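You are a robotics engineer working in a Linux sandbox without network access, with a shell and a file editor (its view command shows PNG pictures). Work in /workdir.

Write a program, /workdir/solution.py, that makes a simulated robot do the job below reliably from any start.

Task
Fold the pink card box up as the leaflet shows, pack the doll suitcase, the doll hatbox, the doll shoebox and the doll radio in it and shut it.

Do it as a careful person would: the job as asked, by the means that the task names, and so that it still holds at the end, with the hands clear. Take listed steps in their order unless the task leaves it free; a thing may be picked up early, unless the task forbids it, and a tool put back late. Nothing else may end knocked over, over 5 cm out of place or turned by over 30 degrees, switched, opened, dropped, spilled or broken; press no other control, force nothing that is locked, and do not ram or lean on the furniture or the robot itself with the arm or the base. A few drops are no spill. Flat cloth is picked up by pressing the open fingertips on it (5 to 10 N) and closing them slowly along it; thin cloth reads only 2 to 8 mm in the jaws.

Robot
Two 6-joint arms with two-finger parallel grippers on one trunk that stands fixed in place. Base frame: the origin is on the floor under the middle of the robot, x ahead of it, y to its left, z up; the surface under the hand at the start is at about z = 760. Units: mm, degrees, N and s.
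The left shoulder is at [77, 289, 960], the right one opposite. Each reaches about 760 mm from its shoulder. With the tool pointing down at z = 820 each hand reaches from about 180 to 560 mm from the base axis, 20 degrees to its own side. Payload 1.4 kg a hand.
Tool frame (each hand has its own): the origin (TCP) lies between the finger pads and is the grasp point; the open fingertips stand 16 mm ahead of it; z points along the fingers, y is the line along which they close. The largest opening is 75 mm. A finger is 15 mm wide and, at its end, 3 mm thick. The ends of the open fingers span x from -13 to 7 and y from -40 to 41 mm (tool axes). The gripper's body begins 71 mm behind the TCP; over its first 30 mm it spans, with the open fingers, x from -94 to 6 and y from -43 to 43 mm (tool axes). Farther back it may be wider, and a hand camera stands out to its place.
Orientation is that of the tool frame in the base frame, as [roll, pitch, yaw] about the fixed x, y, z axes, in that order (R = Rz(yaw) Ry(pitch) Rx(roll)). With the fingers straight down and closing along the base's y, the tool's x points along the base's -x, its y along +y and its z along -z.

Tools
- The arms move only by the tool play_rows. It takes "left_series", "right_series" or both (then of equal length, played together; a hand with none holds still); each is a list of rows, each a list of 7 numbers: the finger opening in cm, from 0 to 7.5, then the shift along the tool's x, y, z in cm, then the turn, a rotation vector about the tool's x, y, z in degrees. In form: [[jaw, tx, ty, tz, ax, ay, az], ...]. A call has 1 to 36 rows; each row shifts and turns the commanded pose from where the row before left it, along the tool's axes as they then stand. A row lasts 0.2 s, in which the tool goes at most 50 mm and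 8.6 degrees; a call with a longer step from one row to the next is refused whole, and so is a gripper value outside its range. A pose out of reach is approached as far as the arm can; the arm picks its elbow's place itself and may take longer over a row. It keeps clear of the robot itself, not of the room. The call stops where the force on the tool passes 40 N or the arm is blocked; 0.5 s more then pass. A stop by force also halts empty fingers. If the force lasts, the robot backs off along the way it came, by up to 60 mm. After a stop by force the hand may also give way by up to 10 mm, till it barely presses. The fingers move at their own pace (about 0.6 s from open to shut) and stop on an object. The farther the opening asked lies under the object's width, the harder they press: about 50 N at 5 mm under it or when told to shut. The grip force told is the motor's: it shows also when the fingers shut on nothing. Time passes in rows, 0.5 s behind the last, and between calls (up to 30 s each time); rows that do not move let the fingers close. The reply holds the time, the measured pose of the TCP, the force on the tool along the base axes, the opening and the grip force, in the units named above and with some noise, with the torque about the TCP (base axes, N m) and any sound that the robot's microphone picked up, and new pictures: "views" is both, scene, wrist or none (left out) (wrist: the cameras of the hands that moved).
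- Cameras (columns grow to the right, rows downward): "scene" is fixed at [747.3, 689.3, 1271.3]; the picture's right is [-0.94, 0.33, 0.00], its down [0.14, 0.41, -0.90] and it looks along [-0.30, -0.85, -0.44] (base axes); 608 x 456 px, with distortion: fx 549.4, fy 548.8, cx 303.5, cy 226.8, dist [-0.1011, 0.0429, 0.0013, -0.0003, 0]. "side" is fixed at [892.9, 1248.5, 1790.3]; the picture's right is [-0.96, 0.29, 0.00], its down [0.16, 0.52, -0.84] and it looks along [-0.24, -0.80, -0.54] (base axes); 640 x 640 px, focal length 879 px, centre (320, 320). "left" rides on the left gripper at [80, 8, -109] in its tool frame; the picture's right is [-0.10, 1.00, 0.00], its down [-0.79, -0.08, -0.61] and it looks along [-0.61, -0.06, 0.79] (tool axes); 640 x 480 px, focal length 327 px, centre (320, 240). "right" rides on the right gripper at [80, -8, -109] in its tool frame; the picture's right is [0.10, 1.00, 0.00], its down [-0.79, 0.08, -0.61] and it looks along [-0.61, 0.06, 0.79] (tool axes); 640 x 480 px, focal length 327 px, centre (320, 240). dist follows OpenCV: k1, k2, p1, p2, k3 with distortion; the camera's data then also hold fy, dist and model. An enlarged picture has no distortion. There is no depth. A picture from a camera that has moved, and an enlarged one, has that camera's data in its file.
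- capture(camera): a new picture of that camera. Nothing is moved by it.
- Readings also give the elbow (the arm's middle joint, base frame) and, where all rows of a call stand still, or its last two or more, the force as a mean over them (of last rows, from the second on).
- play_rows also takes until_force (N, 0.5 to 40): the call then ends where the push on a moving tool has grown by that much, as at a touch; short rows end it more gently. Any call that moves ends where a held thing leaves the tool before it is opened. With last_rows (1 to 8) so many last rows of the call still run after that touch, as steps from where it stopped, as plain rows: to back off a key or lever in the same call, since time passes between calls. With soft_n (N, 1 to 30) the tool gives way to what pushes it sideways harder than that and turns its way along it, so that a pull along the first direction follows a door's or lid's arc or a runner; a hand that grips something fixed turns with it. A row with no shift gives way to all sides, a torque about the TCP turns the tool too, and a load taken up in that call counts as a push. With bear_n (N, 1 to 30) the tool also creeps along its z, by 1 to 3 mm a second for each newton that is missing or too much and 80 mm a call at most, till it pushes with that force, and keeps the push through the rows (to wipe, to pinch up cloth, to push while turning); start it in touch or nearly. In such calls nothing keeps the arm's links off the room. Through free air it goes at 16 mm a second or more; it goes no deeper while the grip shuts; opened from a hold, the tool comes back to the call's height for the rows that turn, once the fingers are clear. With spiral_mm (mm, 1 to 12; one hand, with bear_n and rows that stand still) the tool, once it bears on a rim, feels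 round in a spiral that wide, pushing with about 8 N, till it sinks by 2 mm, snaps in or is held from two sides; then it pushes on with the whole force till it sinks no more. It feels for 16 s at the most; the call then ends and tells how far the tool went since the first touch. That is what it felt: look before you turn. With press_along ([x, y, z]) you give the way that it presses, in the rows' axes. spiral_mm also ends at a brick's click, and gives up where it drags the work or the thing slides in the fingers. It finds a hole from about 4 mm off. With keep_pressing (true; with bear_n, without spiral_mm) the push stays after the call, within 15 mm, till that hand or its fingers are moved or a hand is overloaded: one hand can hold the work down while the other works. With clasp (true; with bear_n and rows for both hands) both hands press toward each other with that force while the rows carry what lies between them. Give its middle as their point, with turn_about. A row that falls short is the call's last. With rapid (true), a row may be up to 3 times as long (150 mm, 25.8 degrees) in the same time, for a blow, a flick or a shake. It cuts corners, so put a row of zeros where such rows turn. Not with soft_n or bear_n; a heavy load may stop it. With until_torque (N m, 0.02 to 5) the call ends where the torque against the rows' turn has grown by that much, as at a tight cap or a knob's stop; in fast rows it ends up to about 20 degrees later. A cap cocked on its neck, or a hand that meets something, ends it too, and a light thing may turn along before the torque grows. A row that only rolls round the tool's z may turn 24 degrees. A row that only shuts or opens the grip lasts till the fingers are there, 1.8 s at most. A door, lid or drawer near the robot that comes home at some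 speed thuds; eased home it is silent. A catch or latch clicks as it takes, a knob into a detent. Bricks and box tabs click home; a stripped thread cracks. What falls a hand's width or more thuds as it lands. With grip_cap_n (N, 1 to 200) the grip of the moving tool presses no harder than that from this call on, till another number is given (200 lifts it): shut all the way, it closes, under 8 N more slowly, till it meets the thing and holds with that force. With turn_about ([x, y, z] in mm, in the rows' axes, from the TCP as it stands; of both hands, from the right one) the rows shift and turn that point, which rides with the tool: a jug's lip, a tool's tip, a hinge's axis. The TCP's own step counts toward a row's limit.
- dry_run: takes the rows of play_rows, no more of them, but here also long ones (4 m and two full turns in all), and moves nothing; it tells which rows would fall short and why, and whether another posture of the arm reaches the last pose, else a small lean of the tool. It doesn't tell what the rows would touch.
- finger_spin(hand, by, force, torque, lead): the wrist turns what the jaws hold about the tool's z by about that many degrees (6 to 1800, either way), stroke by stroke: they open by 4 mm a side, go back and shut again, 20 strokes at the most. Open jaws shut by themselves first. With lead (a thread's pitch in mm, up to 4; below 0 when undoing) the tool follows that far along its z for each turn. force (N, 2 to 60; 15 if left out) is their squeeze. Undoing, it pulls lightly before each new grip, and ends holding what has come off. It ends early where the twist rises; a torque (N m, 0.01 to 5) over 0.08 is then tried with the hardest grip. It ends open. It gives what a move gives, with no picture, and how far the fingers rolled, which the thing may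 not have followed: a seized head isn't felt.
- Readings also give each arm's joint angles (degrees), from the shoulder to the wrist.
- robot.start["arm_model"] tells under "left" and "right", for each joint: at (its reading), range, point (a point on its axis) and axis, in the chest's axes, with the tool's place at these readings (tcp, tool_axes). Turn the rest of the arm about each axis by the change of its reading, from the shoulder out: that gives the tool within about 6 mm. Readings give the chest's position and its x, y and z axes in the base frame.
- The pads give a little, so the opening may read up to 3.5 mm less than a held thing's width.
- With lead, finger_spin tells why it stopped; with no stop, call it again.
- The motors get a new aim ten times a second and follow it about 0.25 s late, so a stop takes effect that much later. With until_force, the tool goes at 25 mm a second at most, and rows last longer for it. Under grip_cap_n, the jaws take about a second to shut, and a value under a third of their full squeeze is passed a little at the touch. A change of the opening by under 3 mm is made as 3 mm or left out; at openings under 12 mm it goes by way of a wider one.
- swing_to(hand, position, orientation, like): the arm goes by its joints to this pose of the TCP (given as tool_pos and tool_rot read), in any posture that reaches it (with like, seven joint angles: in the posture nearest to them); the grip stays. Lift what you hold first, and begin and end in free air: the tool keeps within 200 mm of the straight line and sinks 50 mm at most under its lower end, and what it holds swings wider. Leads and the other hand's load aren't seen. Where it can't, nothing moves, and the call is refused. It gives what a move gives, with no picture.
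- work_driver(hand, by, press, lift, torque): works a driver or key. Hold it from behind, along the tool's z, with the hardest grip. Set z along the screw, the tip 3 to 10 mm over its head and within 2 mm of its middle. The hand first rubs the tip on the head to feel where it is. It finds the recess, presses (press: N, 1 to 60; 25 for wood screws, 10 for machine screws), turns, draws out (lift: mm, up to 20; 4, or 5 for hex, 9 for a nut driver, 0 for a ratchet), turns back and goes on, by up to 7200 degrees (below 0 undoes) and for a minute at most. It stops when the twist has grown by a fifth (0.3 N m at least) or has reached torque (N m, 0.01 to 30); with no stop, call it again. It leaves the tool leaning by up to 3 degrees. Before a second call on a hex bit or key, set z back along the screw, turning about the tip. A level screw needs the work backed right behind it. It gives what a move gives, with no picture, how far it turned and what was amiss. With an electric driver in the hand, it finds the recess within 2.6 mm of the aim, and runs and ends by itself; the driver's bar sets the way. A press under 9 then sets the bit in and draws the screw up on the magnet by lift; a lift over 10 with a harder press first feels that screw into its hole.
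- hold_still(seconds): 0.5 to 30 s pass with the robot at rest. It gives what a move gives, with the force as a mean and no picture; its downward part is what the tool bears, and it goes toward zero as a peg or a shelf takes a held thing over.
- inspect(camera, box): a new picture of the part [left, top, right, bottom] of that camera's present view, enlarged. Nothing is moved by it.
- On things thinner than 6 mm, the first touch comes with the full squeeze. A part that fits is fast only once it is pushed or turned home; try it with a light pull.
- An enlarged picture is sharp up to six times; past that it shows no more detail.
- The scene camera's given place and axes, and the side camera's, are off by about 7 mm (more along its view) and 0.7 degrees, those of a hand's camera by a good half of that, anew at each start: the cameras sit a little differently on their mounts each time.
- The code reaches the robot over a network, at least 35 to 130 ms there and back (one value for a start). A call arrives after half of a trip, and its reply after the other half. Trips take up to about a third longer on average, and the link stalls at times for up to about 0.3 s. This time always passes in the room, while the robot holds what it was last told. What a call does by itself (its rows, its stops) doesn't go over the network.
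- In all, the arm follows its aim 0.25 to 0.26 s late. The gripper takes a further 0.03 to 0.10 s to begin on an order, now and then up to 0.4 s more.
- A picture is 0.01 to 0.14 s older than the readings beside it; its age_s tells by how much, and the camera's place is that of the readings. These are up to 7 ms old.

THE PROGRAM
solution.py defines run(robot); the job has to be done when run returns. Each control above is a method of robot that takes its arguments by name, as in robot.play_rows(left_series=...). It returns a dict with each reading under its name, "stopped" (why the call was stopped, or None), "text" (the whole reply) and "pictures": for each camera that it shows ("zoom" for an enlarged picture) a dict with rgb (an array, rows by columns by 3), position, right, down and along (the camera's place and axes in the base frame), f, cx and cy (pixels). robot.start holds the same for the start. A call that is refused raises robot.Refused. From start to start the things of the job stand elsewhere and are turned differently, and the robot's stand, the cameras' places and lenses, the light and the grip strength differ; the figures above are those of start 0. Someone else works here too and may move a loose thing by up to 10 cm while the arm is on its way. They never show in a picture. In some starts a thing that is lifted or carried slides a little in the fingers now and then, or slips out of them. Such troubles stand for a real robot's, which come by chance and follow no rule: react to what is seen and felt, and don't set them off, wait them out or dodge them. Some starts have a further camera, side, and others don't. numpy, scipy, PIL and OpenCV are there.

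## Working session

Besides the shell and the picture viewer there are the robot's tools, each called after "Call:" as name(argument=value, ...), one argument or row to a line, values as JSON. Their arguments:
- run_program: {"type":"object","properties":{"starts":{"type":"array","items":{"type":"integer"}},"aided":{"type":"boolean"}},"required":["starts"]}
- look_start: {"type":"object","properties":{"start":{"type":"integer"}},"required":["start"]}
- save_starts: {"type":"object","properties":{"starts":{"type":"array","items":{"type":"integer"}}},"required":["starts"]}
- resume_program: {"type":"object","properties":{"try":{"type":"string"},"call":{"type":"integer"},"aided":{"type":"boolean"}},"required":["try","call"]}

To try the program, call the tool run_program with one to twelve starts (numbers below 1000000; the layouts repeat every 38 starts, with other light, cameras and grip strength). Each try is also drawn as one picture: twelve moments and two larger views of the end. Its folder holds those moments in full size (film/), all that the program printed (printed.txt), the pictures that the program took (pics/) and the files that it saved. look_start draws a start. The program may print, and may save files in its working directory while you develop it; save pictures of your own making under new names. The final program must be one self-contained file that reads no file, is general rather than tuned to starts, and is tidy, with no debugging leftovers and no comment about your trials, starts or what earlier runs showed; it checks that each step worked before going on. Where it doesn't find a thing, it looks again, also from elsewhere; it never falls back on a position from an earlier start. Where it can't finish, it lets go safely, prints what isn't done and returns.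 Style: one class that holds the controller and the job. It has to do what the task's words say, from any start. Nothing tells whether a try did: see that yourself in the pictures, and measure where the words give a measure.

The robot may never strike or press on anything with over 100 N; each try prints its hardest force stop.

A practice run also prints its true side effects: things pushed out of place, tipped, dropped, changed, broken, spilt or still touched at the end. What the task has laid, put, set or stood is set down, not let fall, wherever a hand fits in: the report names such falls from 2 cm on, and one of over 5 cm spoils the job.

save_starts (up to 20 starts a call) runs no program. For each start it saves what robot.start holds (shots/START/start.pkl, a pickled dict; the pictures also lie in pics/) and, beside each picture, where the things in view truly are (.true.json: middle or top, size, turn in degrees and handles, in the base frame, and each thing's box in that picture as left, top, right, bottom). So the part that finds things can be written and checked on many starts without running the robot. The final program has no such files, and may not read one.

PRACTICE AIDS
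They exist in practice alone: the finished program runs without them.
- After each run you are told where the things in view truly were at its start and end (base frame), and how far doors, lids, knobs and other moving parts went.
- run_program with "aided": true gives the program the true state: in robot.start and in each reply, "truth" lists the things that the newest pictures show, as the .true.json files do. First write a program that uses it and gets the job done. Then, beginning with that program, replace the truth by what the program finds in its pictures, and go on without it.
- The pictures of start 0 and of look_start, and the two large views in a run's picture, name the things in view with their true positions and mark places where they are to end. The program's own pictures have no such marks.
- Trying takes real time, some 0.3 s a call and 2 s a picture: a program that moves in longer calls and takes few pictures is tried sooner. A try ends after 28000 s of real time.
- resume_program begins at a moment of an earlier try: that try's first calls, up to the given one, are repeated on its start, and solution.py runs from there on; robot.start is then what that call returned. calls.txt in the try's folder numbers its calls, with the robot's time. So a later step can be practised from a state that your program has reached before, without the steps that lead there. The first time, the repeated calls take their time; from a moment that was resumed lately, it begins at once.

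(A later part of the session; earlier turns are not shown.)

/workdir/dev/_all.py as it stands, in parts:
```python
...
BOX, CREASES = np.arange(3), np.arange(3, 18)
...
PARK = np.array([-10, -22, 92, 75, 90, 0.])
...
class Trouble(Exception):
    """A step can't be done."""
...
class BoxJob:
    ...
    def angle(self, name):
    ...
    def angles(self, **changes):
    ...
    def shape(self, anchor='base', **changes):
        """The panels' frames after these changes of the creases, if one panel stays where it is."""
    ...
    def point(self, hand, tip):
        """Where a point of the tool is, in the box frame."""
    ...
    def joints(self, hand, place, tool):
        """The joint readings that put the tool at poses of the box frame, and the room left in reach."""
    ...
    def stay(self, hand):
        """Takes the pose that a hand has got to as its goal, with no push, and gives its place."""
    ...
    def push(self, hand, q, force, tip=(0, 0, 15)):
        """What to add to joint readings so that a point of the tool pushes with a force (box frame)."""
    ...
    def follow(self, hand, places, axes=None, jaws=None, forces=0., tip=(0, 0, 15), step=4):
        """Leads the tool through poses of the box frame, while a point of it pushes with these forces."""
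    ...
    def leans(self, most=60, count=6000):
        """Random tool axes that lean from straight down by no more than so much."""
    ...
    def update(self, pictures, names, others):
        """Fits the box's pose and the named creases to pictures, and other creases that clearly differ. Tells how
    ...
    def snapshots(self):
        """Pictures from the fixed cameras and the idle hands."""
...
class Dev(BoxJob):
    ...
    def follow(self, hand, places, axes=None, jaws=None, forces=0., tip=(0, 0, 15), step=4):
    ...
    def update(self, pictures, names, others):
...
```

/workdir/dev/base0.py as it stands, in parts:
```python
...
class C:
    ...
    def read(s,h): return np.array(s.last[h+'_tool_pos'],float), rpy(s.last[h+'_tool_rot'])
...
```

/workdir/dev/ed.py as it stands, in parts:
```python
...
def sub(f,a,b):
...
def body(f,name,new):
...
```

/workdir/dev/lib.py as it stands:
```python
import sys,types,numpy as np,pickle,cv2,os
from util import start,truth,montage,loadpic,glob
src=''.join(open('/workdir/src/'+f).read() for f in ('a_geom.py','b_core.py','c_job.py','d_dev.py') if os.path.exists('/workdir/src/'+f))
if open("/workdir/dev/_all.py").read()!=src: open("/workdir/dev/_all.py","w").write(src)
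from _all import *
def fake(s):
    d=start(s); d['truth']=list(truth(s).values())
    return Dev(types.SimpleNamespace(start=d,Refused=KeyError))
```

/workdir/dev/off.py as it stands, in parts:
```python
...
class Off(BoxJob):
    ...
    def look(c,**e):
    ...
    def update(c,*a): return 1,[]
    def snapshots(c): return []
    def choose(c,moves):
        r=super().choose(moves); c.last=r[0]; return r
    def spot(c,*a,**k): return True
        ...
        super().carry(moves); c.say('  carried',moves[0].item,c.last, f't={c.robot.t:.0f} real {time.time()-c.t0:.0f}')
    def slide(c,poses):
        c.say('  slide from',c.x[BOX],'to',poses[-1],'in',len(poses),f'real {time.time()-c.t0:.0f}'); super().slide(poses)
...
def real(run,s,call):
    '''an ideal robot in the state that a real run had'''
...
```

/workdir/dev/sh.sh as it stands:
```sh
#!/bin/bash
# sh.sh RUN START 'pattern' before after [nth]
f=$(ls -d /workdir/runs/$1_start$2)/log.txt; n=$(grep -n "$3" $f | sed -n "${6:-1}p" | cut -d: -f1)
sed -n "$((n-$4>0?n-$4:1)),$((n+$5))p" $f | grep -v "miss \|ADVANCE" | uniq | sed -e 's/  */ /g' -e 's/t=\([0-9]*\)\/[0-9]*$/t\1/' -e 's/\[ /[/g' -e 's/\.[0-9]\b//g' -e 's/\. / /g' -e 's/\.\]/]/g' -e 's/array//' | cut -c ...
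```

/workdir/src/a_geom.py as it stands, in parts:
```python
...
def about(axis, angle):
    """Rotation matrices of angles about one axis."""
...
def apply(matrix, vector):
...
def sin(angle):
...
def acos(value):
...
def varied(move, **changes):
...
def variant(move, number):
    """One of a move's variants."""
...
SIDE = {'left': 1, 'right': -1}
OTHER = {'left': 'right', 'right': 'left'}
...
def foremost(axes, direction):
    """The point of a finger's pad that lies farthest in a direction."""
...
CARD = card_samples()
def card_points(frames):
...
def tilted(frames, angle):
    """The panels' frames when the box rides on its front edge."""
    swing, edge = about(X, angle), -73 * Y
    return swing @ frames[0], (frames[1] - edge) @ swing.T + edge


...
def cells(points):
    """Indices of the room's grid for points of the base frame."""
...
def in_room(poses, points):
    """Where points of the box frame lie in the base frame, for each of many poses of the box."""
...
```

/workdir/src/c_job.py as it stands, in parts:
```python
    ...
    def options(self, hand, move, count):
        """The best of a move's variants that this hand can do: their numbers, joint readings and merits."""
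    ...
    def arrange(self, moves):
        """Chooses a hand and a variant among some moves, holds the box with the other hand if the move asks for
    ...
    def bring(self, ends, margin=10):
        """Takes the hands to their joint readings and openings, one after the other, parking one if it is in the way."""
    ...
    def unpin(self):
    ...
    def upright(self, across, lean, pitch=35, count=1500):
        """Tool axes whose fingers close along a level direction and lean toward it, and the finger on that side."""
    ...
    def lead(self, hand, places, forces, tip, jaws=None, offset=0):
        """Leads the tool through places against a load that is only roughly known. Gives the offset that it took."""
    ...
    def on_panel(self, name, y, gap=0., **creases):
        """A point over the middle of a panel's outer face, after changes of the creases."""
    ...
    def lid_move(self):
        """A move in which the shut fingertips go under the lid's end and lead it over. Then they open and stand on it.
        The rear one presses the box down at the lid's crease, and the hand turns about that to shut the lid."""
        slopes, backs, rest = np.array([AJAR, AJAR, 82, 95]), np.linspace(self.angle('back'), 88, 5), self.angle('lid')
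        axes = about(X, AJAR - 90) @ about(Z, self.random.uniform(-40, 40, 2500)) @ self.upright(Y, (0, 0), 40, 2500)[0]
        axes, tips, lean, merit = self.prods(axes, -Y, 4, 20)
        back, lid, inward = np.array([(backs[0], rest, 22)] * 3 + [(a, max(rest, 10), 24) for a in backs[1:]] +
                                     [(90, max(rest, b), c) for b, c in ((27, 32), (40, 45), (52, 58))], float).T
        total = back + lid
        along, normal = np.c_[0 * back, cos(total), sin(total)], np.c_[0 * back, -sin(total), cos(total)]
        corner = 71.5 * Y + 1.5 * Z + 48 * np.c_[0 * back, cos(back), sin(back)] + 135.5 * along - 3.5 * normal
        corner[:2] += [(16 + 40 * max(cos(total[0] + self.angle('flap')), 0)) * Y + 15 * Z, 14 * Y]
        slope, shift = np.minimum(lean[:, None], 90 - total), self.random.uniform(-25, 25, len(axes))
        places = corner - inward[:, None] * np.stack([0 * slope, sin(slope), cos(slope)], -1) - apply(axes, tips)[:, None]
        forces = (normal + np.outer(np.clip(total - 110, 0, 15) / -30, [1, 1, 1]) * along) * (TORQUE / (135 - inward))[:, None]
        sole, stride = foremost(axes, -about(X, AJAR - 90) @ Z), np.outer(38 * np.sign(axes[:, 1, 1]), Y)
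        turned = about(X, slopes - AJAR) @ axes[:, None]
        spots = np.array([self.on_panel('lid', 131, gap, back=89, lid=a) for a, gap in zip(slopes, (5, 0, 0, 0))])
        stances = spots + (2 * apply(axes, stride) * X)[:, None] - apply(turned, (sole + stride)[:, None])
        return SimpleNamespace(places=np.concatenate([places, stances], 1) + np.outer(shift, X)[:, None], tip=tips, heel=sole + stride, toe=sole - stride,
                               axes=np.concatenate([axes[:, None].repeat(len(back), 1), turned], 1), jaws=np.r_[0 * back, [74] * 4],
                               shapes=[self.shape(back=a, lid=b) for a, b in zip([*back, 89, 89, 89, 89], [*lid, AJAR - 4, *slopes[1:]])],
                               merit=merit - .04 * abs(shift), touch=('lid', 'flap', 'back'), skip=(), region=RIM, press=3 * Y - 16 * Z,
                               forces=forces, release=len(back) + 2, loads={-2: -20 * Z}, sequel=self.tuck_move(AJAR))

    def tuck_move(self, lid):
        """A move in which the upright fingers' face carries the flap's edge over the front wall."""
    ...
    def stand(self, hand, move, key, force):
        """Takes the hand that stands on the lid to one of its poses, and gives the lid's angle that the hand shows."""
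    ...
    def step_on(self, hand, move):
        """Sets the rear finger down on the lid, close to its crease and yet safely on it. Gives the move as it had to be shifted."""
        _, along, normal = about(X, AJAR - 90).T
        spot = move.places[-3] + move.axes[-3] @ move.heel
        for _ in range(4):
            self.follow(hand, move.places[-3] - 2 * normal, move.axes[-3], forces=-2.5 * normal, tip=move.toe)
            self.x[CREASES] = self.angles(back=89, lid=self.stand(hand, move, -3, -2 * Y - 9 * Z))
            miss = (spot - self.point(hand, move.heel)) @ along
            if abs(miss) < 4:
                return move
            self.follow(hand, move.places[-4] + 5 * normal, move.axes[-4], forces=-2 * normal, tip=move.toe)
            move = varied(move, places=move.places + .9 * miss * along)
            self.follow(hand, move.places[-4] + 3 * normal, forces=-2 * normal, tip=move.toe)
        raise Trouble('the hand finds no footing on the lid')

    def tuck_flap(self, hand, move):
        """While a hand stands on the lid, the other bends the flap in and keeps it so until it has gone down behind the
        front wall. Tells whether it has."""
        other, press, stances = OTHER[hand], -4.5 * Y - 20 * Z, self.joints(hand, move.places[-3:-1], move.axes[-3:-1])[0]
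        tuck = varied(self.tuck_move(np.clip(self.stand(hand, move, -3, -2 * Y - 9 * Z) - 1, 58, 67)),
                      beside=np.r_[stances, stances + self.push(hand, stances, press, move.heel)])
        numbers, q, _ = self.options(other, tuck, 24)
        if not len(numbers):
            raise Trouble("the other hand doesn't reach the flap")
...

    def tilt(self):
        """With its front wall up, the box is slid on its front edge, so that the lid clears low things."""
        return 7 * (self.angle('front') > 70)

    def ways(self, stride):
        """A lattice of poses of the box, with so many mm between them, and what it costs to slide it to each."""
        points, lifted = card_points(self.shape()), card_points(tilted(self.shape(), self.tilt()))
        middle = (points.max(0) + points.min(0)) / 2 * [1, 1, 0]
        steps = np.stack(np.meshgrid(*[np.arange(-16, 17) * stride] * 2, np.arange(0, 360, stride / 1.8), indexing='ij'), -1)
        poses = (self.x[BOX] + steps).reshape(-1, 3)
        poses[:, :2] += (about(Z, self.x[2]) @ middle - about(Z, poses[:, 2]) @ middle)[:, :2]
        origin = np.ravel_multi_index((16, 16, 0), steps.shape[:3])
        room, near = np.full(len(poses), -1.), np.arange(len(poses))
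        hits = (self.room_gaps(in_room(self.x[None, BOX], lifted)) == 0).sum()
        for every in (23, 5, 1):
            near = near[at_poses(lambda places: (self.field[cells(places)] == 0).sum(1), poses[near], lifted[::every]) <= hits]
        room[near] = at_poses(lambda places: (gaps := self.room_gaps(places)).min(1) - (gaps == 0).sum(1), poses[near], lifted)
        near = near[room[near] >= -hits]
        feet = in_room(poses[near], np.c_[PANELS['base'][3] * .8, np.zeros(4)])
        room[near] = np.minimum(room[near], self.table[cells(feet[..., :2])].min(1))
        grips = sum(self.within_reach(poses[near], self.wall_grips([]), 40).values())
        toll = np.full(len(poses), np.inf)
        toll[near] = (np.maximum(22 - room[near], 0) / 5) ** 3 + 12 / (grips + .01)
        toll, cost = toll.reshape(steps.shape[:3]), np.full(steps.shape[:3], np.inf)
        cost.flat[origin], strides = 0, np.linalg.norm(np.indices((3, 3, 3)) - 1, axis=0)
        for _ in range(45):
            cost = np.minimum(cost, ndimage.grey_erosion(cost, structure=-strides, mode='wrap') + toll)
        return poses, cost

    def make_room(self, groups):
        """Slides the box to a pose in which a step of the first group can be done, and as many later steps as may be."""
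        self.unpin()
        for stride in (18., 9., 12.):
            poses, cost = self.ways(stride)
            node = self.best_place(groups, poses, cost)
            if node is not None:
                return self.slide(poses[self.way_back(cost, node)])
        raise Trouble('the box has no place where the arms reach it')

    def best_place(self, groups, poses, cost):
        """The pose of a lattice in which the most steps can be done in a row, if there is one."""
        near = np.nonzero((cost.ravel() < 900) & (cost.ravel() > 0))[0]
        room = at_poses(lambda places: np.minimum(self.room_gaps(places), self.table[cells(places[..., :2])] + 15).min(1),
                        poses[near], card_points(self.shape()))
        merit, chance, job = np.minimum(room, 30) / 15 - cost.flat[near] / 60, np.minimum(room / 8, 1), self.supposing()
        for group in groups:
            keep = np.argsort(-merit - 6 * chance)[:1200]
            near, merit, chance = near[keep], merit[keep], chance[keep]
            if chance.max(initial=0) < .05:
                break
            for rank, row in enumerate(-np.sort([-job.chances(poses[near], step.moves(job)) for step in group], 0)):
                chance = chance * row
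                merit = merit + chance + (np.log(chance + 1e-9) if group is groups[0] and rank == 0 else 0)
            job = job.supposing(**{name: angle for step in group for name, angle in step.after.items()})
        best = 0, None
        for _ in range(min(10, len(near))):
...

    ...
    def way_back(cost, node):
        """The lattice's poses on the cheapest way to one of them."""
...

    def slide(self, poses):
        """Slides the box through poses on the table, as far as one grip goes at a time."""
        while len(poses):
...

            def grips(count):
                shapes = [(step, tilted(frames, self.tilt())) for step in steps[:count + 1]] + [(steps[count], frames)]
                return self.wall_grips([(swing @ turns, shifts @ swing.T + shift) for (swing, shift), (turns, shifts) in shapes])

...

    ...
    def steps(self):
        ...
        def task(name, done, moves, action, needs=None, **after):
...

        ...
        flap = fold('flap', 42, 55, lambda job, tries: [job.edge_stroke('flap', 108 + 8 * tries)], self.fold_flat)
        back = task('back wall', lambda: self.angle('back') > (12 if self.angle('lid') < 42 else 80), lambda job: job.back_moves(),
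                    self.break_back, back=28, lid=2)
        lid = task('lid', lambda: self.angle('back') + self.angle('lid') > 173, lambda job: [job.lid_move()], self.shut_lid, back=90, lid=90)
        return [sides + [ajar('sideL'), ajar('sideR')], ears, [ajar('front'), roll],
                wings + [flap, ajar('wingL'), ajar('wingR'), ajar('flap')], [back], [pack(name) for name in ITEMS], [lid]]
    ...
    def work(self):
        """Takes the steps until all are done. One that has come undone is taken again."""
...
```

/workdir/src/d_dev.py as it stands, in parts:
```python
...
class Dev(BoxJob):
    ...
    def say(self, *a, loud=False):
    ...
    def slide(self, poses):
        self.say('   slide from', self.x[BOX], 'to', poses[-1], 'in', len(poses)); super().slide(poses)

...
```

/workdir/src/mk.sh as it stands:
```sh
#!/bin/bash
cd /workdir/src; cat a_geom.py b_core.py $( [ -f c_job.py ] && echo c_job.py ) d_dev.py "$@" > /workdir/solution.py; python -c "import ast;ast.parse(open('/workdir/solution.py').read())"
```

View /workdir/m1.png

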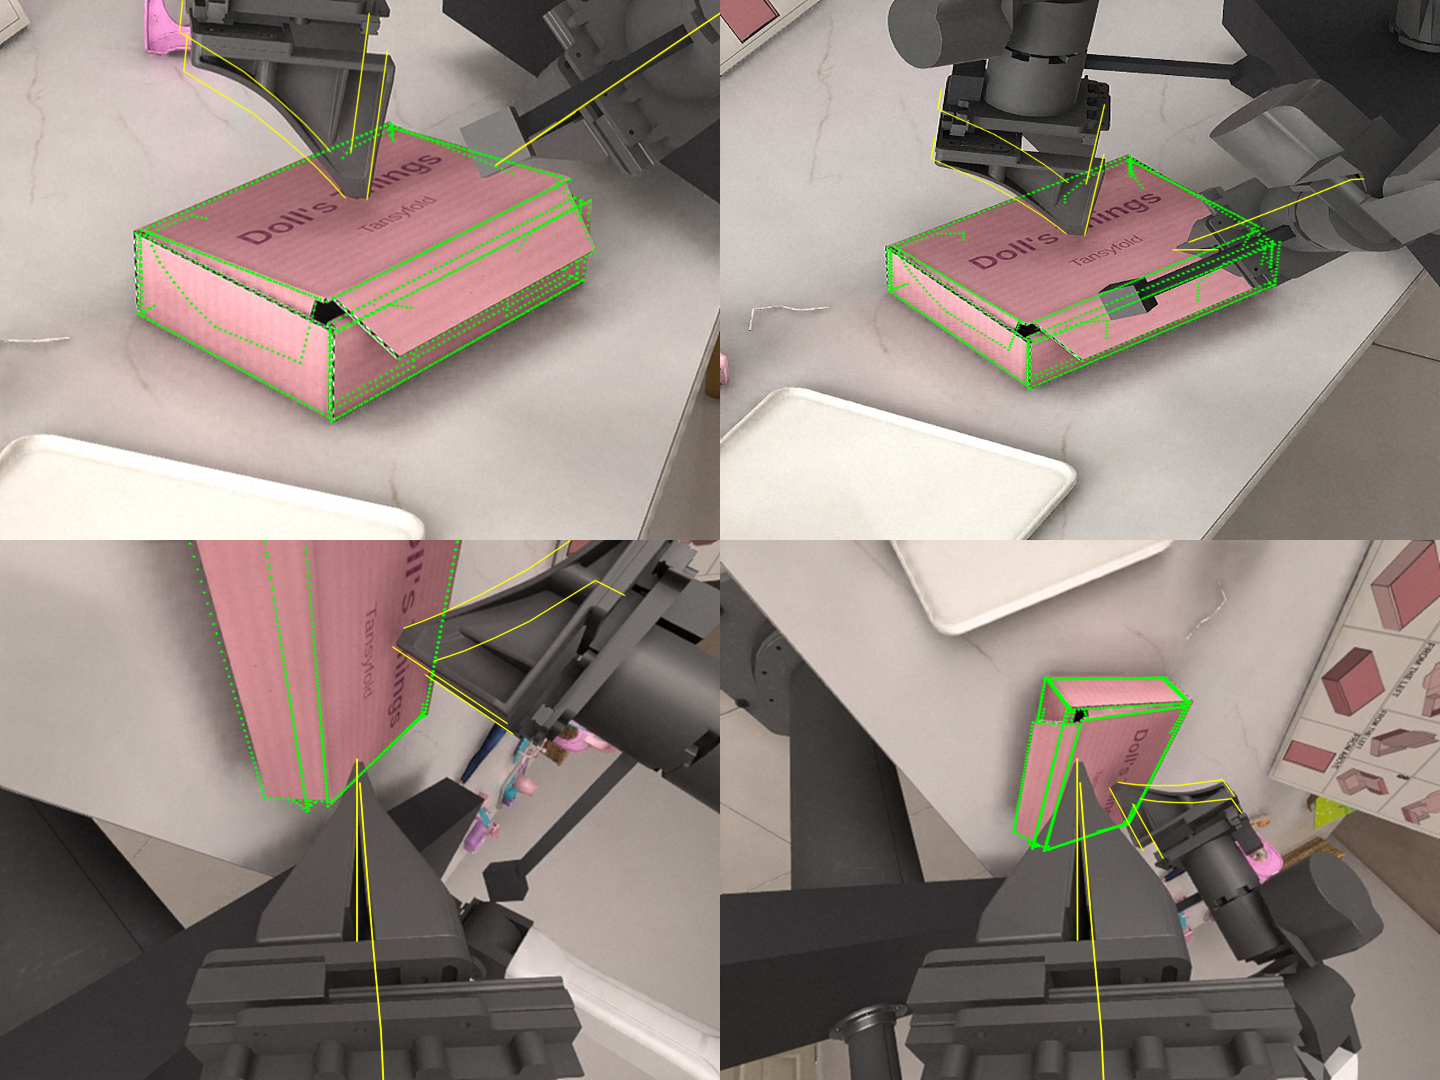

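```bash
cd /workdir/dev; for f in a_geom b_core c_job; do cp ../src/$f.py ${f}_old16.py; done; python - <<'E'
from ed import *
sub('c_job.py',"self.on_panel('lid', 131, gap,","self.on_panel('lid', 129.5, gap,")
sub('c_job.py','''        for _ in range(4):
            self.follow(hand, move.places[-3] - 2 * normal''','''        for _ in range(6):
            self.follow(hand, move.places[-3] - 2 * normal''')
sub('c_job.py',"if abs(miss) < 4:","if abs(miss) < 3:")
body('c_job.py','tuck_flap','''    def lid_seen(self):
        """The angle at which pictures show the lid, with the back wall upright."""
        self.update(self.snapshots(), ['lid', 'flap'], [])
        return self.angle('back') + self.angle('lid') - 89

    def tuck_flap(self, hand, move):
        """While a hand stands on the lid, the other bends the flap in and keeps it so until it has gone down behind the front wall."""
        other, press, stances = OTHER[hand], -4.5 * Y - 20 * Z, self.joints(hand, move.places[-3:-1], move.axes[-3:-1])[0]
        tuck = varied(self.tuck_move(np.clip(max(self.stand(hand, move, -3, -1.5 * Y - 5 * Z), self.lid_seen()) - 1, 58, 68)),
                      beside=np.r_[stances, stances + self.push(hand, stances, press, move.heel)])
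        numbers, q, _ = self.options(other, tuck, 24)
        if not len(numbers):
            raise Trouble("the other hand doesn't reach the flap")
        tuck = variant(tuck, numbers[0])
        self.failed[other].append(q[0, 1])
        self.bring({other: (q[0, 0], 0)})
        self.update(self.snapshots(), [], [])
        lag = self.lead(other, tuck.places[1:2], [0 * Z], tuck.tip) * [0, 0, 1]
        for k in range(2, len(tuck.places) - 1):
            self.follow(other, tuck.places[k] + lag, forces=tuck.forces[k], tip=tuck.tip)
            if k == 3:
                self.stand(hand, move, -3, press + 6 * Z)
        with suppress(Stopped):
            lag = self.lead(other, tuck.places[-1:], tuck.forces[-1:], tuck.tip, offset=lag)
            self.follow(other, tuck.places[-1] + lag, forces=tuck.forces[-1] + 2 * Z, tip=tuck.tip)
            if self.point(other, tuck.tip)[1] > (tuck.places[-1] + tuck.axes[-1] @ tuck.tip)[1] - 11:
                self.stand(hand, move, -2, press)
        place = self.stay(other)
        self.follow(other, place, tip=tuck.tip)
        lift = max(66 - self.point(other, tuck.tip)[2], 5) * (Z - sin(tuck.lean) * Y) - 4 * Y
        self.lead(other, [place + lift], [2 * Z], tuck.tip)
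        self.follow(other, [self.stay(other) - 20 * Y + 5 * Z, place + 40 * Z - 55 * Y], tip=tuck.tip, step=7)
''')
E
sed -n '/def tuck_flap/,/def shut_lid/p' ../src/c_job.py | tail -8; cat ed.py; for s in 40 43 44 45 46 51 63; do grep -B7 "stand 8" ../runs/080_start$s/log.txt | grep -m2 "miss"; done | tr -s ' ' | tr '\n' ' '
```

```text
                self.stand(hand, move, -2, press)
        place = self.stay(other)
        self.follow(other, place, tip=tuck.tip)
        lift = max(66 - self.point(other, tuck.tip)[2], 5) * (Z - sin(tuck.lean) * Y) - 4 * Y
        self.lead(other, [place + lift], [2 * Z], tuck.tip)
        self.follow(other, [self.stay(other) - 20 * Y + 5 * Z, place + 40 * Z - 55 * Y], tip=tuck.tip, step=7)

    def shut_lid(self, moves, _):
import re
def sub(f,a,b):
    f='/workdir/src/'+f; s=open(f).read(); assert s.count(a)==1,(f,a,s.count(a)); open(f,'w').write(s.replace(a,b))
def body(f,name,new):
    f='/workdir/src/'+f; s=open(f).read(); m=re.search(r'    def '+name+r'\(.*?(?=\n    (?:def |@|# ---)|\Z)',s,re.S); open(f,'w').write(s[:m.start()]+new.strip('\n')+'\n'+s[m.end():])
 miss [-0.9 6.9 5.6]  miss [-1.2 2.5 6.8]  miss [ 0.4 -6.9 -5.3]  miss [ 0.7 -7.2 -6.2]  miss [-2.1 2.4 1.3]  miss [-1.7 1.1 0.9]  miss [5.1 0.3 0.5]  miss [ 4.9 -0.4 0. ]  miss [-1.1 1.1 -5.3]  miss [ 2.9 -0.9 0.8]  miss [2.7 2.4 3.2]  miss [2.1 1.7 2.8]  miss [-2.8 10.8 6.5]  miss [-2.7 3.2 8.8] 
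```

```bash
cd /workdir/dev; python - <<'E'
from ed import *
sub('c_job.py','''        place = self.stay(other)
        self.follow(other, place, tip=tuck.tip)
''','''        place = self.stay(other)
''')
sub('c_job.py',"tuck.tip)[1] - 11:","tuck.tip)[1] - 8:")
sub('c_job.py','''        for _ in range(4):
            self.update(self.snapshots(), [], ['lid', 'flap'])
            if self.tuck_flap(hand, move):
                self.stand(hand, move, -1, -15 * Z)
                break
            move = self.step_on(hand, move)
            self.x[CREASES] = self.angles(flap=55)
        self.follow(hand, self.stay(hand) + [0 * Z, 50 * Z], step=6)
        self.look(back=88, lid=93)
        self.bring({hand: (PARK, 75) for hand in SIDE})
        self.look(back=88, lid=93)
''','''        for _ in range(4):
            self.tuck_flap(hand, move)
            self.follow(hand, move.places[-4], move.axes[-4], forces=move.forces[-1], tip=move.toe, step=5)
            if self.lid_seen() > 77:
                self.x[CREASES] = self.angles(flap=90)
                self.stand(hand, move, -2, -9 * Z)
                self.stand(hand, move, -1, -15 * Z)
                break
            move = self.step_on(hand, move)
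        self.leave_lid(hand)

    def leave_lid(self, hand):
        """Lifts the hand off the lid, and looks whether the lid stays shut with the hands clear."""
        self.follow(hand, self.stay(hand) + [0 * Z, 50 * Z], step=6)
        self.look(back=88, lid=93)
        self.bring({hand: (PARK, 75) for hand in SIDE})
        self.look(back=88, lid=93)

    def press_move(self):
        """A move in which the shut fingers press home a lid whose flap is in."""
        axes = self.leans(40, 2500)
        tips = foremost(axes, -Z)
        return SimpleNamespace(places=[[0, -30, 100], [0, -30, 52]] - apply(axes, tips)[:, None], axes=axes[:, None], tip=tips, jaws=[0, 0],
                               shapes=[self.shape(), self.shape(back=88, lid=95)], merit=-.1 * acos(-axes[:, 2, 2]), touch=('lid',), skip=())

    def press_lid(self, moves, _):
        hand, move = self.arrange(moves)
        self.follow(hand, move.places[[1, 1]], forces=[-3 * Z, -9 * Z], tip=move.tip)
        self.leave_lid(hand)
''')
sub('c_job.py','''        lid = task('lid', lambda: self.angle('back') + self.angle('lid') > 173, lambda job: [job.lid_move()], self.shut_lid, back=90, lid=90)
''','''        lid = task('lid', lambda: self.angle('back') + self.angle('lid') > 176,
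                   lambda job: [job.press_move() if job.angle('back') + job.angle('lid') > 165 else job.lid_move()],
                   lambda moves, tries: (self.shut_lid if hasattr(moves[0], 'sequel') else self.press_lid)(moves, tries), back=90, lid=90)
''')
sub('c_job.py',"(12 if self.angle('lid') < 42 else 80)","(12 if self.angle('lid') < 42 else 73)")
# tipped slides
sub('c_job.py','''    def tilt(self):
        """With its front wall up, the box is slid on its front edge, so that the lid clears low things."""
        return 7 * (self.angle('front') > 70)

''','')
sub('c_job.py','''    def ways(self, stride):
        """A lattice of poses of the box, with so many mm between them, and what it costs to slide it to each."""
        points, lifted = card_points(self.shape()), card_points(tilted(self.shape(), self.tilt()))''','''    def ways(self, stride, tilt):
        """A lattice of poses of the box, with so many mm between them, and what it costs to slide it to each."""
        points, lifted = card_points(self.shape()), card_points(tilted(self.shape(), tilt))''')
body('c_job.py','make_room','''    def make_room(self, groups):
        """Slides the box to a pose in which a step of the first group can be done, and as many later steps as may be.
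        Tilted on its front edge, its lid clears low things; where room is short, the lid may come to lie on one."""
        self.unpin()
        covering = (self.field[cells(in_room(self.x[None, BOX], card_points(self.shape())))] == 0).sum() > 5
        usual = 7 if self.angle('front') > 70 else 5 * covering
        for stride, tilt, lift in ((18., usual, 0), (9., usual, 0), (12., usual, 0), (12., max(usual, 6), 20), (9., max(usual, 4), 20)):
            poses, cost = self.ways(stride, tilt)
            node = self.best_place(groups, poses, cost, lift)
            if node is not None:
                return self.slide(poses[self.way_back(cost, node)], tilt)
        raise Trouble('the box has no place where the arms reach it')
''')
sub('c_job.py','''    def best_place(self, groups, poses, cost):
        """The pose of a lattice in which the most steps can be done in a row, if there is one."""''','''    def best_place(self, groups, poses, cost, lift):
        """The pose of a lattice in which the most steps can be done in a row, if there is one."""''')
sub('c_job.py','''                        poses[near], card_points(self.shape()))
''','''                        poses[near], np.maximum(card_points(self.shape()), np.where(CARD[:, 2:] > 60, [-999, -999, lift], -999)))
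''')
sub('c_job.py','def slide(self, poses):','def slide(self, poses, tilt):')
sub('c_job.py','tilted(frames, self.tilt()))','tilted(frames, tilt))')
sub('a_geom.py','about(X, angle), -73 * Y','about(X, angle), card_points(frames)[:, 1].min() * Y')
sub('d_dev.py','''    def slide(self, poses):
        self.say('   slide from', self.x[BOX], 'to', poses[-1], 'in', len(poses)); super().slide(poses)''','''    def slide(self, poses, tilt):
        self.say('   slide from', self.x[BOX], 'to', poses[-1], 'tilt', tilt, 'in', len(poses)); super().slide(poses, tilt)''')
E
sed -i 's/def slide(c,poses):/def slide(c,poses,tilt):/; s/super().slide(poses)/super().slide(poses,tilt)/; s/c.say(.  slide from.,c.x\[BOX\],.to.,poses\[-1\],/c.say("  slide from",c.x[BOX],"to",poses[-1],"tilt",tilt,/' off.py
python - <<'E'
s=open('/workdir/dev/off.py').read()
s=s.replace("    def snapshots(c): return []\n","    def snapshots(c): return []\n    def lid_seen(c): return 84 if inspect.stack()[1].function=='shut_lid' else 64\n")
open('/workdir/dev/off.py','w').write(s)
E
cat > m3.py <<'E'
from off import *
c=real('080',49,267); c.work()
E
time python m3.py 2>&1 | tail -40 | cut -c1-150; grep -h "look" ../runs/080_start{39,40,42,43,44,45,46,48,51,63}/log.txt | grep "back:8" | grep "lid:[89]" | sed 's/.*back:/back:/' | cut -c1-22 | tr '\n' ' '
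```

```text
  slide from [ 256.4 -174.9  199.2] to [ 311.3 -169.6  232.5] tilt 6 in 7 real 16
  sideR ajar ok right t=48 real 17
  slide from [ 311.3 -169.6  232.5] to [ 342.  -156.9  587.5] tilt 5 in 3 real 23
  sideR ok right t=105 real 24
  rearL ok right t=136 real 26
  rearR ok right t=172 real 28
  earL ok left t=199 real 30
  slide from [ 342.  -156.9  587.5] to [ 350.1 -150.2  937.5] tilt 5 in 1 real 35
  earR ok right t=246 real 37
  slide from [ 350.1 -150.2  937.5] to [ 288.9 -192.2 1267.5] tilt 5 in 5 real 47
  front ajar ok right t=307 real 48
  slide from [ 288.9 -192.2 1267.5] to [ 306.9 -174.2 1267.5] tilt 0 in 1 real 54
  front wall ok left t=369 real 56
  wingR ajar ok left t=404 real 57
  slide from [ 306.9 -174.2 1267.5] to [ 326.3 -137.3 1617.5] tilt 7 in 2 real 64
  wingL ajar ok left t=463 real 66
  wingL ok right t=499 real 68
  slide from [ 326.3 -137.3 1617.5] to [ 305.3 -118.6 1637.5] tilt 7 in 2 real 76
  wingR ok right t=564 real 78
  slide from [ 305.3 -118.6 1637.5] to [ 335.2 -370.5 1807.5] tilt 7 in 18 real 86
  flap ajar ok right t=644 real 91
  flap ok left t=674 real 93
  slide from [ 335.2 -370.5 1807.5] to [ 308.4 -149.2 1987.5] tilt 7 in 18 real 100
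  slide from [ 308.4 -149.2 1987.5] to [ 308.4 -203.2 1987.5] tilt 7 in 3 real 116
  back wall ok right t=780 real 117
  carried suitcase right t=822 real 118
  carried hatbox right t=855 real 119
  carried shoebox right t=882 real 119
  carried radio right t=917 real 120
  slide from [ 308.4 -203.2 1987.5] to [ 286.5  -94.6 2337.5] tilt 7 in 6 real 124
  lid ok right t=1008 real 128
  lid ok right t=1017 real 128
the box is folded, packed and shut
back:87/88 lid:93/95  back:87/88 lid:92/95  back:87/88 lid:92/94 r back:87/88 lid:92/94 r back:87/88 lid:95/95 r back:87/88 lid:96/95 r back:87/88 lid:93/95 r back:88/87 lid:96/92  back:88/87 lid:91/92  back:88/87 lid:96/92  back:88/87 lid:96/92  back:88/87 lid:95/92  back:87/88 lid:93/94  back:87/88 lid:93/94 r back:88/88 lid:92/95  back:87/88 lid:93/95  back:87/88 lid:96/95  back:87/88 lid:96/95  back:88/88 lid:90/94 r back:87/88 lid:91/94 r back:86/88 lid:94/94  back:86/88 lid:94/94  back:86/88 lid:92/94  back:84/88 lid:93/94  back:88/88 lid:88/95 r back:87/88 lid:87/95 r 
real	2m8.588s
user	2m34.424s
sys	0m2.174s
```

```bash
cd /workdir/dev; python - <<'E'
from ed import *
sub('c_job.py',"self.angle('lid') > 176","self.angle('lid') > 175")
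E
for s in 40 44 45 48 51; do echo "== $s"; W=200 ./sh.sh 080 $s "isn't as" 3 2 | grep -v "STEP\|TROUBLE"; done; echo == 44; grep -n "wingR" ../runs/080_start44/log.txt | grep -v "ADVANCE\|STEP" | sed 's/  */ /g' | cut -c1-130 | sed 's/tip.* w / /' | tail -22
```

```text
== 40
 look 53 n4 q-33 off [-5 -27 -1] rearL:93/83 box [383 -169 149]
986 r set_down tip [-51 42 19] err [-4 -7 4] F [0 1 3] w 33 back=32 rearL=91 box [396 -187 139] t1532
989 r set_down tip [-30 43 79] err [1 0 -0] F [0 0 -1] w 42 rearL=84 t1536
 look 54 n4 q39 off [0 -1 -0] rearL:93/84 
== 44
 chose left q [45 66 46 52 82 0] lean 19 at [108 182 19] hold (([-39, 188 , 19]), 19) 1s
 look 71 n4 q29 off [-5 0 -0] 
1036 l withdraw tip [105 182 36] err [-0 2 -2] F [-0 -3 0] w 59 t1669
1039 l withdraw tip [106 190 118] err [-0 1 -1] F [0 0 -0] w 74 t1674
== 45
 chose right q [-22 2 152 19 75 28] lean 16 at [122 114 33] hold (([-15, -6, 19]), 31) 2s
371 l unpin tip [16 21 29] err [0 -3 -4] F [-1 -1 -0] w 0 t604
 look 19 n4 q53 off [0 -0 0] 
383 l withdraw tip [-11 -4 26] err [0 -1 -0] F [-0 1 0] w 0 t623
385 l withdraw tip [-17 -18 104] err [-1 -2 -4] F [1 0 -0] w 0 t627
== 48
 chose right q [4 60 53 53 104 27] lean 19 at [86 114 44] hold (([-37, -27 , 19 ]), 42) 0s
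 look 25 n3 q41 off [1 -1 0] rearR:2/7 back=0 sideR=92 earR=93 rearR=7
492 r withdraw tip [88 114 72] err [0 -1 -1 ] F [-1 2 -0] w 0 t815
494 r withdraw tip [85 108 161] err [0 -0 5] F [-1 2 0] w 0 t819
== 51
 chose right q [13 1 156 16 92 89] lean 7 at [121 30 18] hold (([-52, 0, 19]), 29) 2s
388 l unpin tip [39 -49 33] err [-2 -0 -1] F [-0 -0 -0] w 0 t615
 look 22 n4 q39 off [-1 0 0] earR:17/-41 rearR:-3/-36 rearL:173/5 
400 l withdraw tip [-55 15 40] err [-1 2 3] F [1 -3 -0] w 0 t632
402 l withdraw tip [-55 2 114 ] err [-0 -0 -8] F [0 1 0 ] w 0 t636
== 44
269:658 r squash  29.8 wingR=165 t=1047/1768
270:660 r squash  29.8 wingR=172 t=1048/1769
272:664 r fold_flat  29.8 wingR=96 t=1054/1776
273: look 41 n3 q49 off [-5.4 2.8 0.2] wingR:96/96 
309: look 47 n4 q32 off [-4.7 -0.2 -0. ] wingR:56/96 
313: look 48 n4 q30 off [-4.7 -0.2 -0.1] wingR:57/96 
325: look 49 n3 q31 off [-4.5 -0.2 -0.1] wingR:57/96 wingL:96/96 
330: look 50 n4 q31 off [-4.7 -0.3 -0.1] wingR:57/96 
339: look 51 n4 q31 off [-5.5 -0.2 0.7] flap:9/9 wingR:57/96 
343: look 52 n4 q33 off [-5.7 -0.3 0.7] wingR:58/96 rearR=94
370: look 53 n3 q21 off [-5.8 -0. 0.6] flap:55/53 wingR:56/96 
378: look 54 n4 q31 off [-5.7 0.2 0.7] wingR:56/96 
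401: look 58 n4 q29 off [-3.8 3. -0.3] wingR:103/96 wingL:62/96 
408: look 59 n4 q33 off [-3.8 3. -0.3] wingR:103/96 wingL:62/96 
412: look 60 n4 q33 off [-5.7 1.9 0.4] wingR:102/96 
414: look 61 n4 q31 off [-5.8 1.9 0.4] wingR:102/96 
418: look 62 n4 q26 off [-5. 0.6 0.5] flap:59/53 wingR:107/96 
425: look 63 n4 q29 off [-5.1 0.7 0.5] wingR:106/96 
440: look 66 n4 q35 off [-3.1 2.1 0. ] wingR:102/96 wingL:56/96 
447: look 67 n4 q32 off [-3. 2.3 -0. ] wingR:102/96 wingL:56/96 
457: look 70 n4 q23 off [-5.7 0.5 0. ] wingR:56/96 wingL:100/95 
467: look 72 n4 q25 off [-5.6 0.4 -0.1] wingR:95/96 
```

```bash
cd /workdir/dev; W=200 ./sh.sh 080 66 "TROUBLE" 12 4 1;  W=200 ./sh.sh 080 66 "TROUBLE" 9 4 2
```

```text
 STEP wingR
 chose left q [42 65 48 46 79 -14] lean 20 at [108 207 19] hold (([-35, 205, 19]), 20) 4s
618 l unpin tip [37 196 31 ] err [1 1 -3] F [1 -3 -1] w 0 t961
 look 35 n4 q38 off [0 -0 -0] 
630 r lead tip [-34 200 9] err [0 -3 -2] F [0 -0 2 ] w 0 t980
632 r lead tip [-36 205 10] err [-1 -2 -3 ] F [1 -1 -1] w 0 t981
634 r pin tip [-39 202 0] err [-5 -5 -3] F [-7 -0 27] w 0 t983
636 l fold_flat tip [131 210 0] err [1 2 0] F [-1 3 2] w 59 t986
638 l fold_flat tip [119 208 1] err [-0 -0 0] F [6 2 0] w 60 t987
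TROUBLE the left arm would fall short: row 3, 4, 5, 6 (row 3: the arm would meet the other arm; short by 13 mm and 2 degrees; another posture of the arm reaches the last pose)
640 l withdraw tip [101 203 8] err [4 0 0] F [1 -2 -0] w 59 wingR=10 t988
643 l withdraw tip [105 213 85] err [1 2 -6] F [1 -2 0] w 75 t992
645 r withdraw tip [-35 208 5] err [1 1 3 ] F [-0 -0 1] w 0 t994
647 r withdraw tip [-41 201 88] err [0 -1 -0] F [-0 0 -0] w 0 t997
 chose right q [-13 29 112 40 90 48] lean 1 at [-95 6 35 ] hold (([21, 270, 18]), 5) 6s
682 l unpin tip [6 203 32] err [3 2 -3] F [-0 1 -0] w 0 t1048
 look 39 n4 q30 off [1 -0 -0] wingR:91/96 
696 l lead tip [17 270 11] err [1 0 -0] F [0 -0 1] w 0 t1073
698 l pin tip [12 279 -3] err [-1 11 -5] F [0 -0 21] w 0 t1075
700 r take tip [-96 4 17] err [0 -2 -2] F [-0 -0 1] w 35 t1077
 !! 703 ['stopped in row 16 (right hand): the held thing left the tool; the commanded pose is now the measured one']
703 r tip tip [-96 27 101] err [-0 0 -0] F [-0 -0 -0] w 0 sideL=90 t1083
TROUBLE the right arm was stopped: stopped in row 16 (right hand): the held thing left the tool; the commanded pose is now the measured one
705 l withdraw tip [19 274 3] err [0 0 -0] F [-0 0 0] w 0 t1084
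707 l withdraw tip [18 280 80 ] err [-0 4 -8] F [0 -1 -0] w 0 t1087
 look 40 n4 q34 off [1 -1 -0] flap:1/0 
```

```bash
cd /workdir/dev; W=160 ./sh.sh 080 40 "isn't as" 16 24 | grep -v "lead tip"; python lk.py 080 44 48 | head -1; grep -n "STRONG\b.*=\|WEAK.*=" ../src/a_geom.py; grep -n "def support" -A28 ../src/a_geom.py
```

```text
 STEP radio
 chose right q [19 21 127 15 113 43] lean 29 at [-45 32 28] hold None 0s
 item radio True [379 -256 1784 3] off [0 -6] -2 z 771 tilt 0
964 r carry tip [-31 44 80] err [1 0 -0] F [2 0 -0] w 59 t1506
 item radio True [378 -253 1786 3] off [-0 -3] 0 z 771 tilt 0
967 r carry tip [-30 43 79] err [0 1 -1 ] F [-2 -0 0] w 59 t1507
976 r carry tip [-28 43 79] err [2 1 -1] F [-0 -0 -2 ] w 33 sideL=89 rearL=83 box [352 -176 158] t1523
 look 53 n4 q-33 off [-5 -27 -1] rearL:93/83 box [383 -169 149]
986 r set_down tip [-51 42 19] err [-4 -7 4] F [0 1 3] w 33 back=32 rearL=91 box [396 -187 139] t1532
989 r set_down tip [-30 43 79] err [1 0 -0] F [0 0 -1] w 42 rearL=84 t1536
TROUBLE the box isn't as it was
 look 54 n4 q39 off [0 -1 -0] rearL:93/84 
 STEP lid
 chose right q [-54 1 142 37 62 16] lean 26 at [-5 251 81] hold (([12 , -76, 64]), 49) 3s
 look 55 n4 q43 off [0 -1 -0] rearL:93/84 
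1007 l pin tip [16 -66 46] err [5 -0 -3] F [0 -3 16] w 0 front=90 t1566
1009 r shut_lid tip [1 243 68] err [2 1 -0] F [0 -1 1] w 0 t1567
1013 r shut_lid tip [0 14 97] err [1 2 -2] F [-0 -0 2] w 0 back=90 lid=50 t1580
1015 r shut_lid tip [-0 7 90] err [-0 1 0] F [-2 -0 0] w 73 lid=58 t1582
 look 56 n3 q45 off [0 -1 -0] rearL:93/84 
1020 r step_on tip [0 4 84] err [0 1 0] F [-1 -0 2] w 73 lid=62 t1585
1022 r stand tip [24 51 60] err [-0 6 -5] F [-0 -0 1] w 73 lid=64 t1586
 stand 64 [35 69 51] [-0 9 80]
1024 r step_on tip [3 14 89] err [3 6 -6 ] F [-0 -0 -1] w 73 lid=56 t1588
1026 r step_on tip [3 8 89] err [4 7 -7] F [2 3 0] w 73 lid=58 t1589
1028 r step_on tip [3 3 83] err [3 7 -4] F [-0 5 5] w 73 lid=63 t1590
1030 r stand tip [28 47 62] err [2 9 -5] F [0 2 4] w 73 t1591
 stand 65 [39 65 54] [2 5 82]
1032 l shut_lid tip [12 -118 76] err [0 -1 0] F [-0 -0 0] w 0 front=90 flap=51 rearL=90 t1595
 look 57 n3 q44 off [0 -1 -0] flap:55/51 
1037 r stand tip [27 49 60] err [2 10 -8] F [0 0 4 ] w 73 lid=65 t1598
 stand 65 [38 67 52] [2 6 79]
['arrange', 'fold_flat'] [] true [ 0. 90. 80. 99. -0. -0.  0. 92. 90. 95. 96. 92. 90. 93.  8.] sd [2.1 2.  0.1]
548:BLUR, FLOOR, GAIN, BASE, VETO, STRONG, WEAK, HSL, FSL = .8, .2, 3, .4, .5, 7, 2, 3, 1.6
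557:def support(views, poses, angles, panels):
558-    """For each pose and shape of the box, how well views bear out some of its panels: by their cut edges, less the
559-    edges and faces that should show and don't. Also how many points of the edges should show."""
560-    frames, boxes, origins = panel_frames(angles), about(Z, -poses[:, 2]), poses * [1, 1, 0] + TABLE * Z
561-    rows, faces = EDGES[panels[EDGES[:, 0].astype(int)]], card_points(frames)[:, panels[CARD[:, 0].astype(int)]]
562-    total, count = 0, 0
563-    for view in views:
564-        _, at, _, across, seen = edge_pixels(view.picture, boxes @ view.axes, apply(boxes, view.eye - origins), frames, rows, view.free)
565-        total += (seen * (edge_strength(view.edges, at, across) - BASE)).sum(1) - VETO * lookup(view, view.bare, faces @ boxes + origins[:, None]).sum(1)
566-        count += seen.sum(1)
567-    return total, count
568-
569-
570-def fingertip(grey, guess, reach=30):
571-    """The pixel of a dark finger's apex near a guess, or None."""
572-    zoom, (x0, y0) = 4, (guess - reach).astype(int)
573-    grey = grey[y0:y0 + int(2.4 * reach), x0:x0 + 2 * reach].astype(np.float32)
574-    grey = cv2.GaussianBlur(cv2.resize(grey, None, fx=zoom, fy=zoom, interpolation=cv2.INTER_CUBIC), (0, 0), 2)
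575-    level = (np.percentile(grey, 2) + np.percentile(grey, 60)) / 2
576-    for _ in range(2):
577-        dark = cv2.morphologyEx((grey < level).astype(np.uint8), cv2.MORPH_OPEN, np.ones((9, 9), np.uint8))
578-        _, labels, stats, _ = cv2.connectedComponentsWithStats(dark)
579-        rooted = [k for k in np.unique(labels[-1]) if k]
580-        if not rooted:
581-            return None
582-        rows, columns = np.nonzero(labels == max(rooted, key=lambda k: stats[k, 4]))
583-        top = rows.min()
584-        if not 3 * zoom <= top < len(grey) - 6 * zoom:
585-            return None
```

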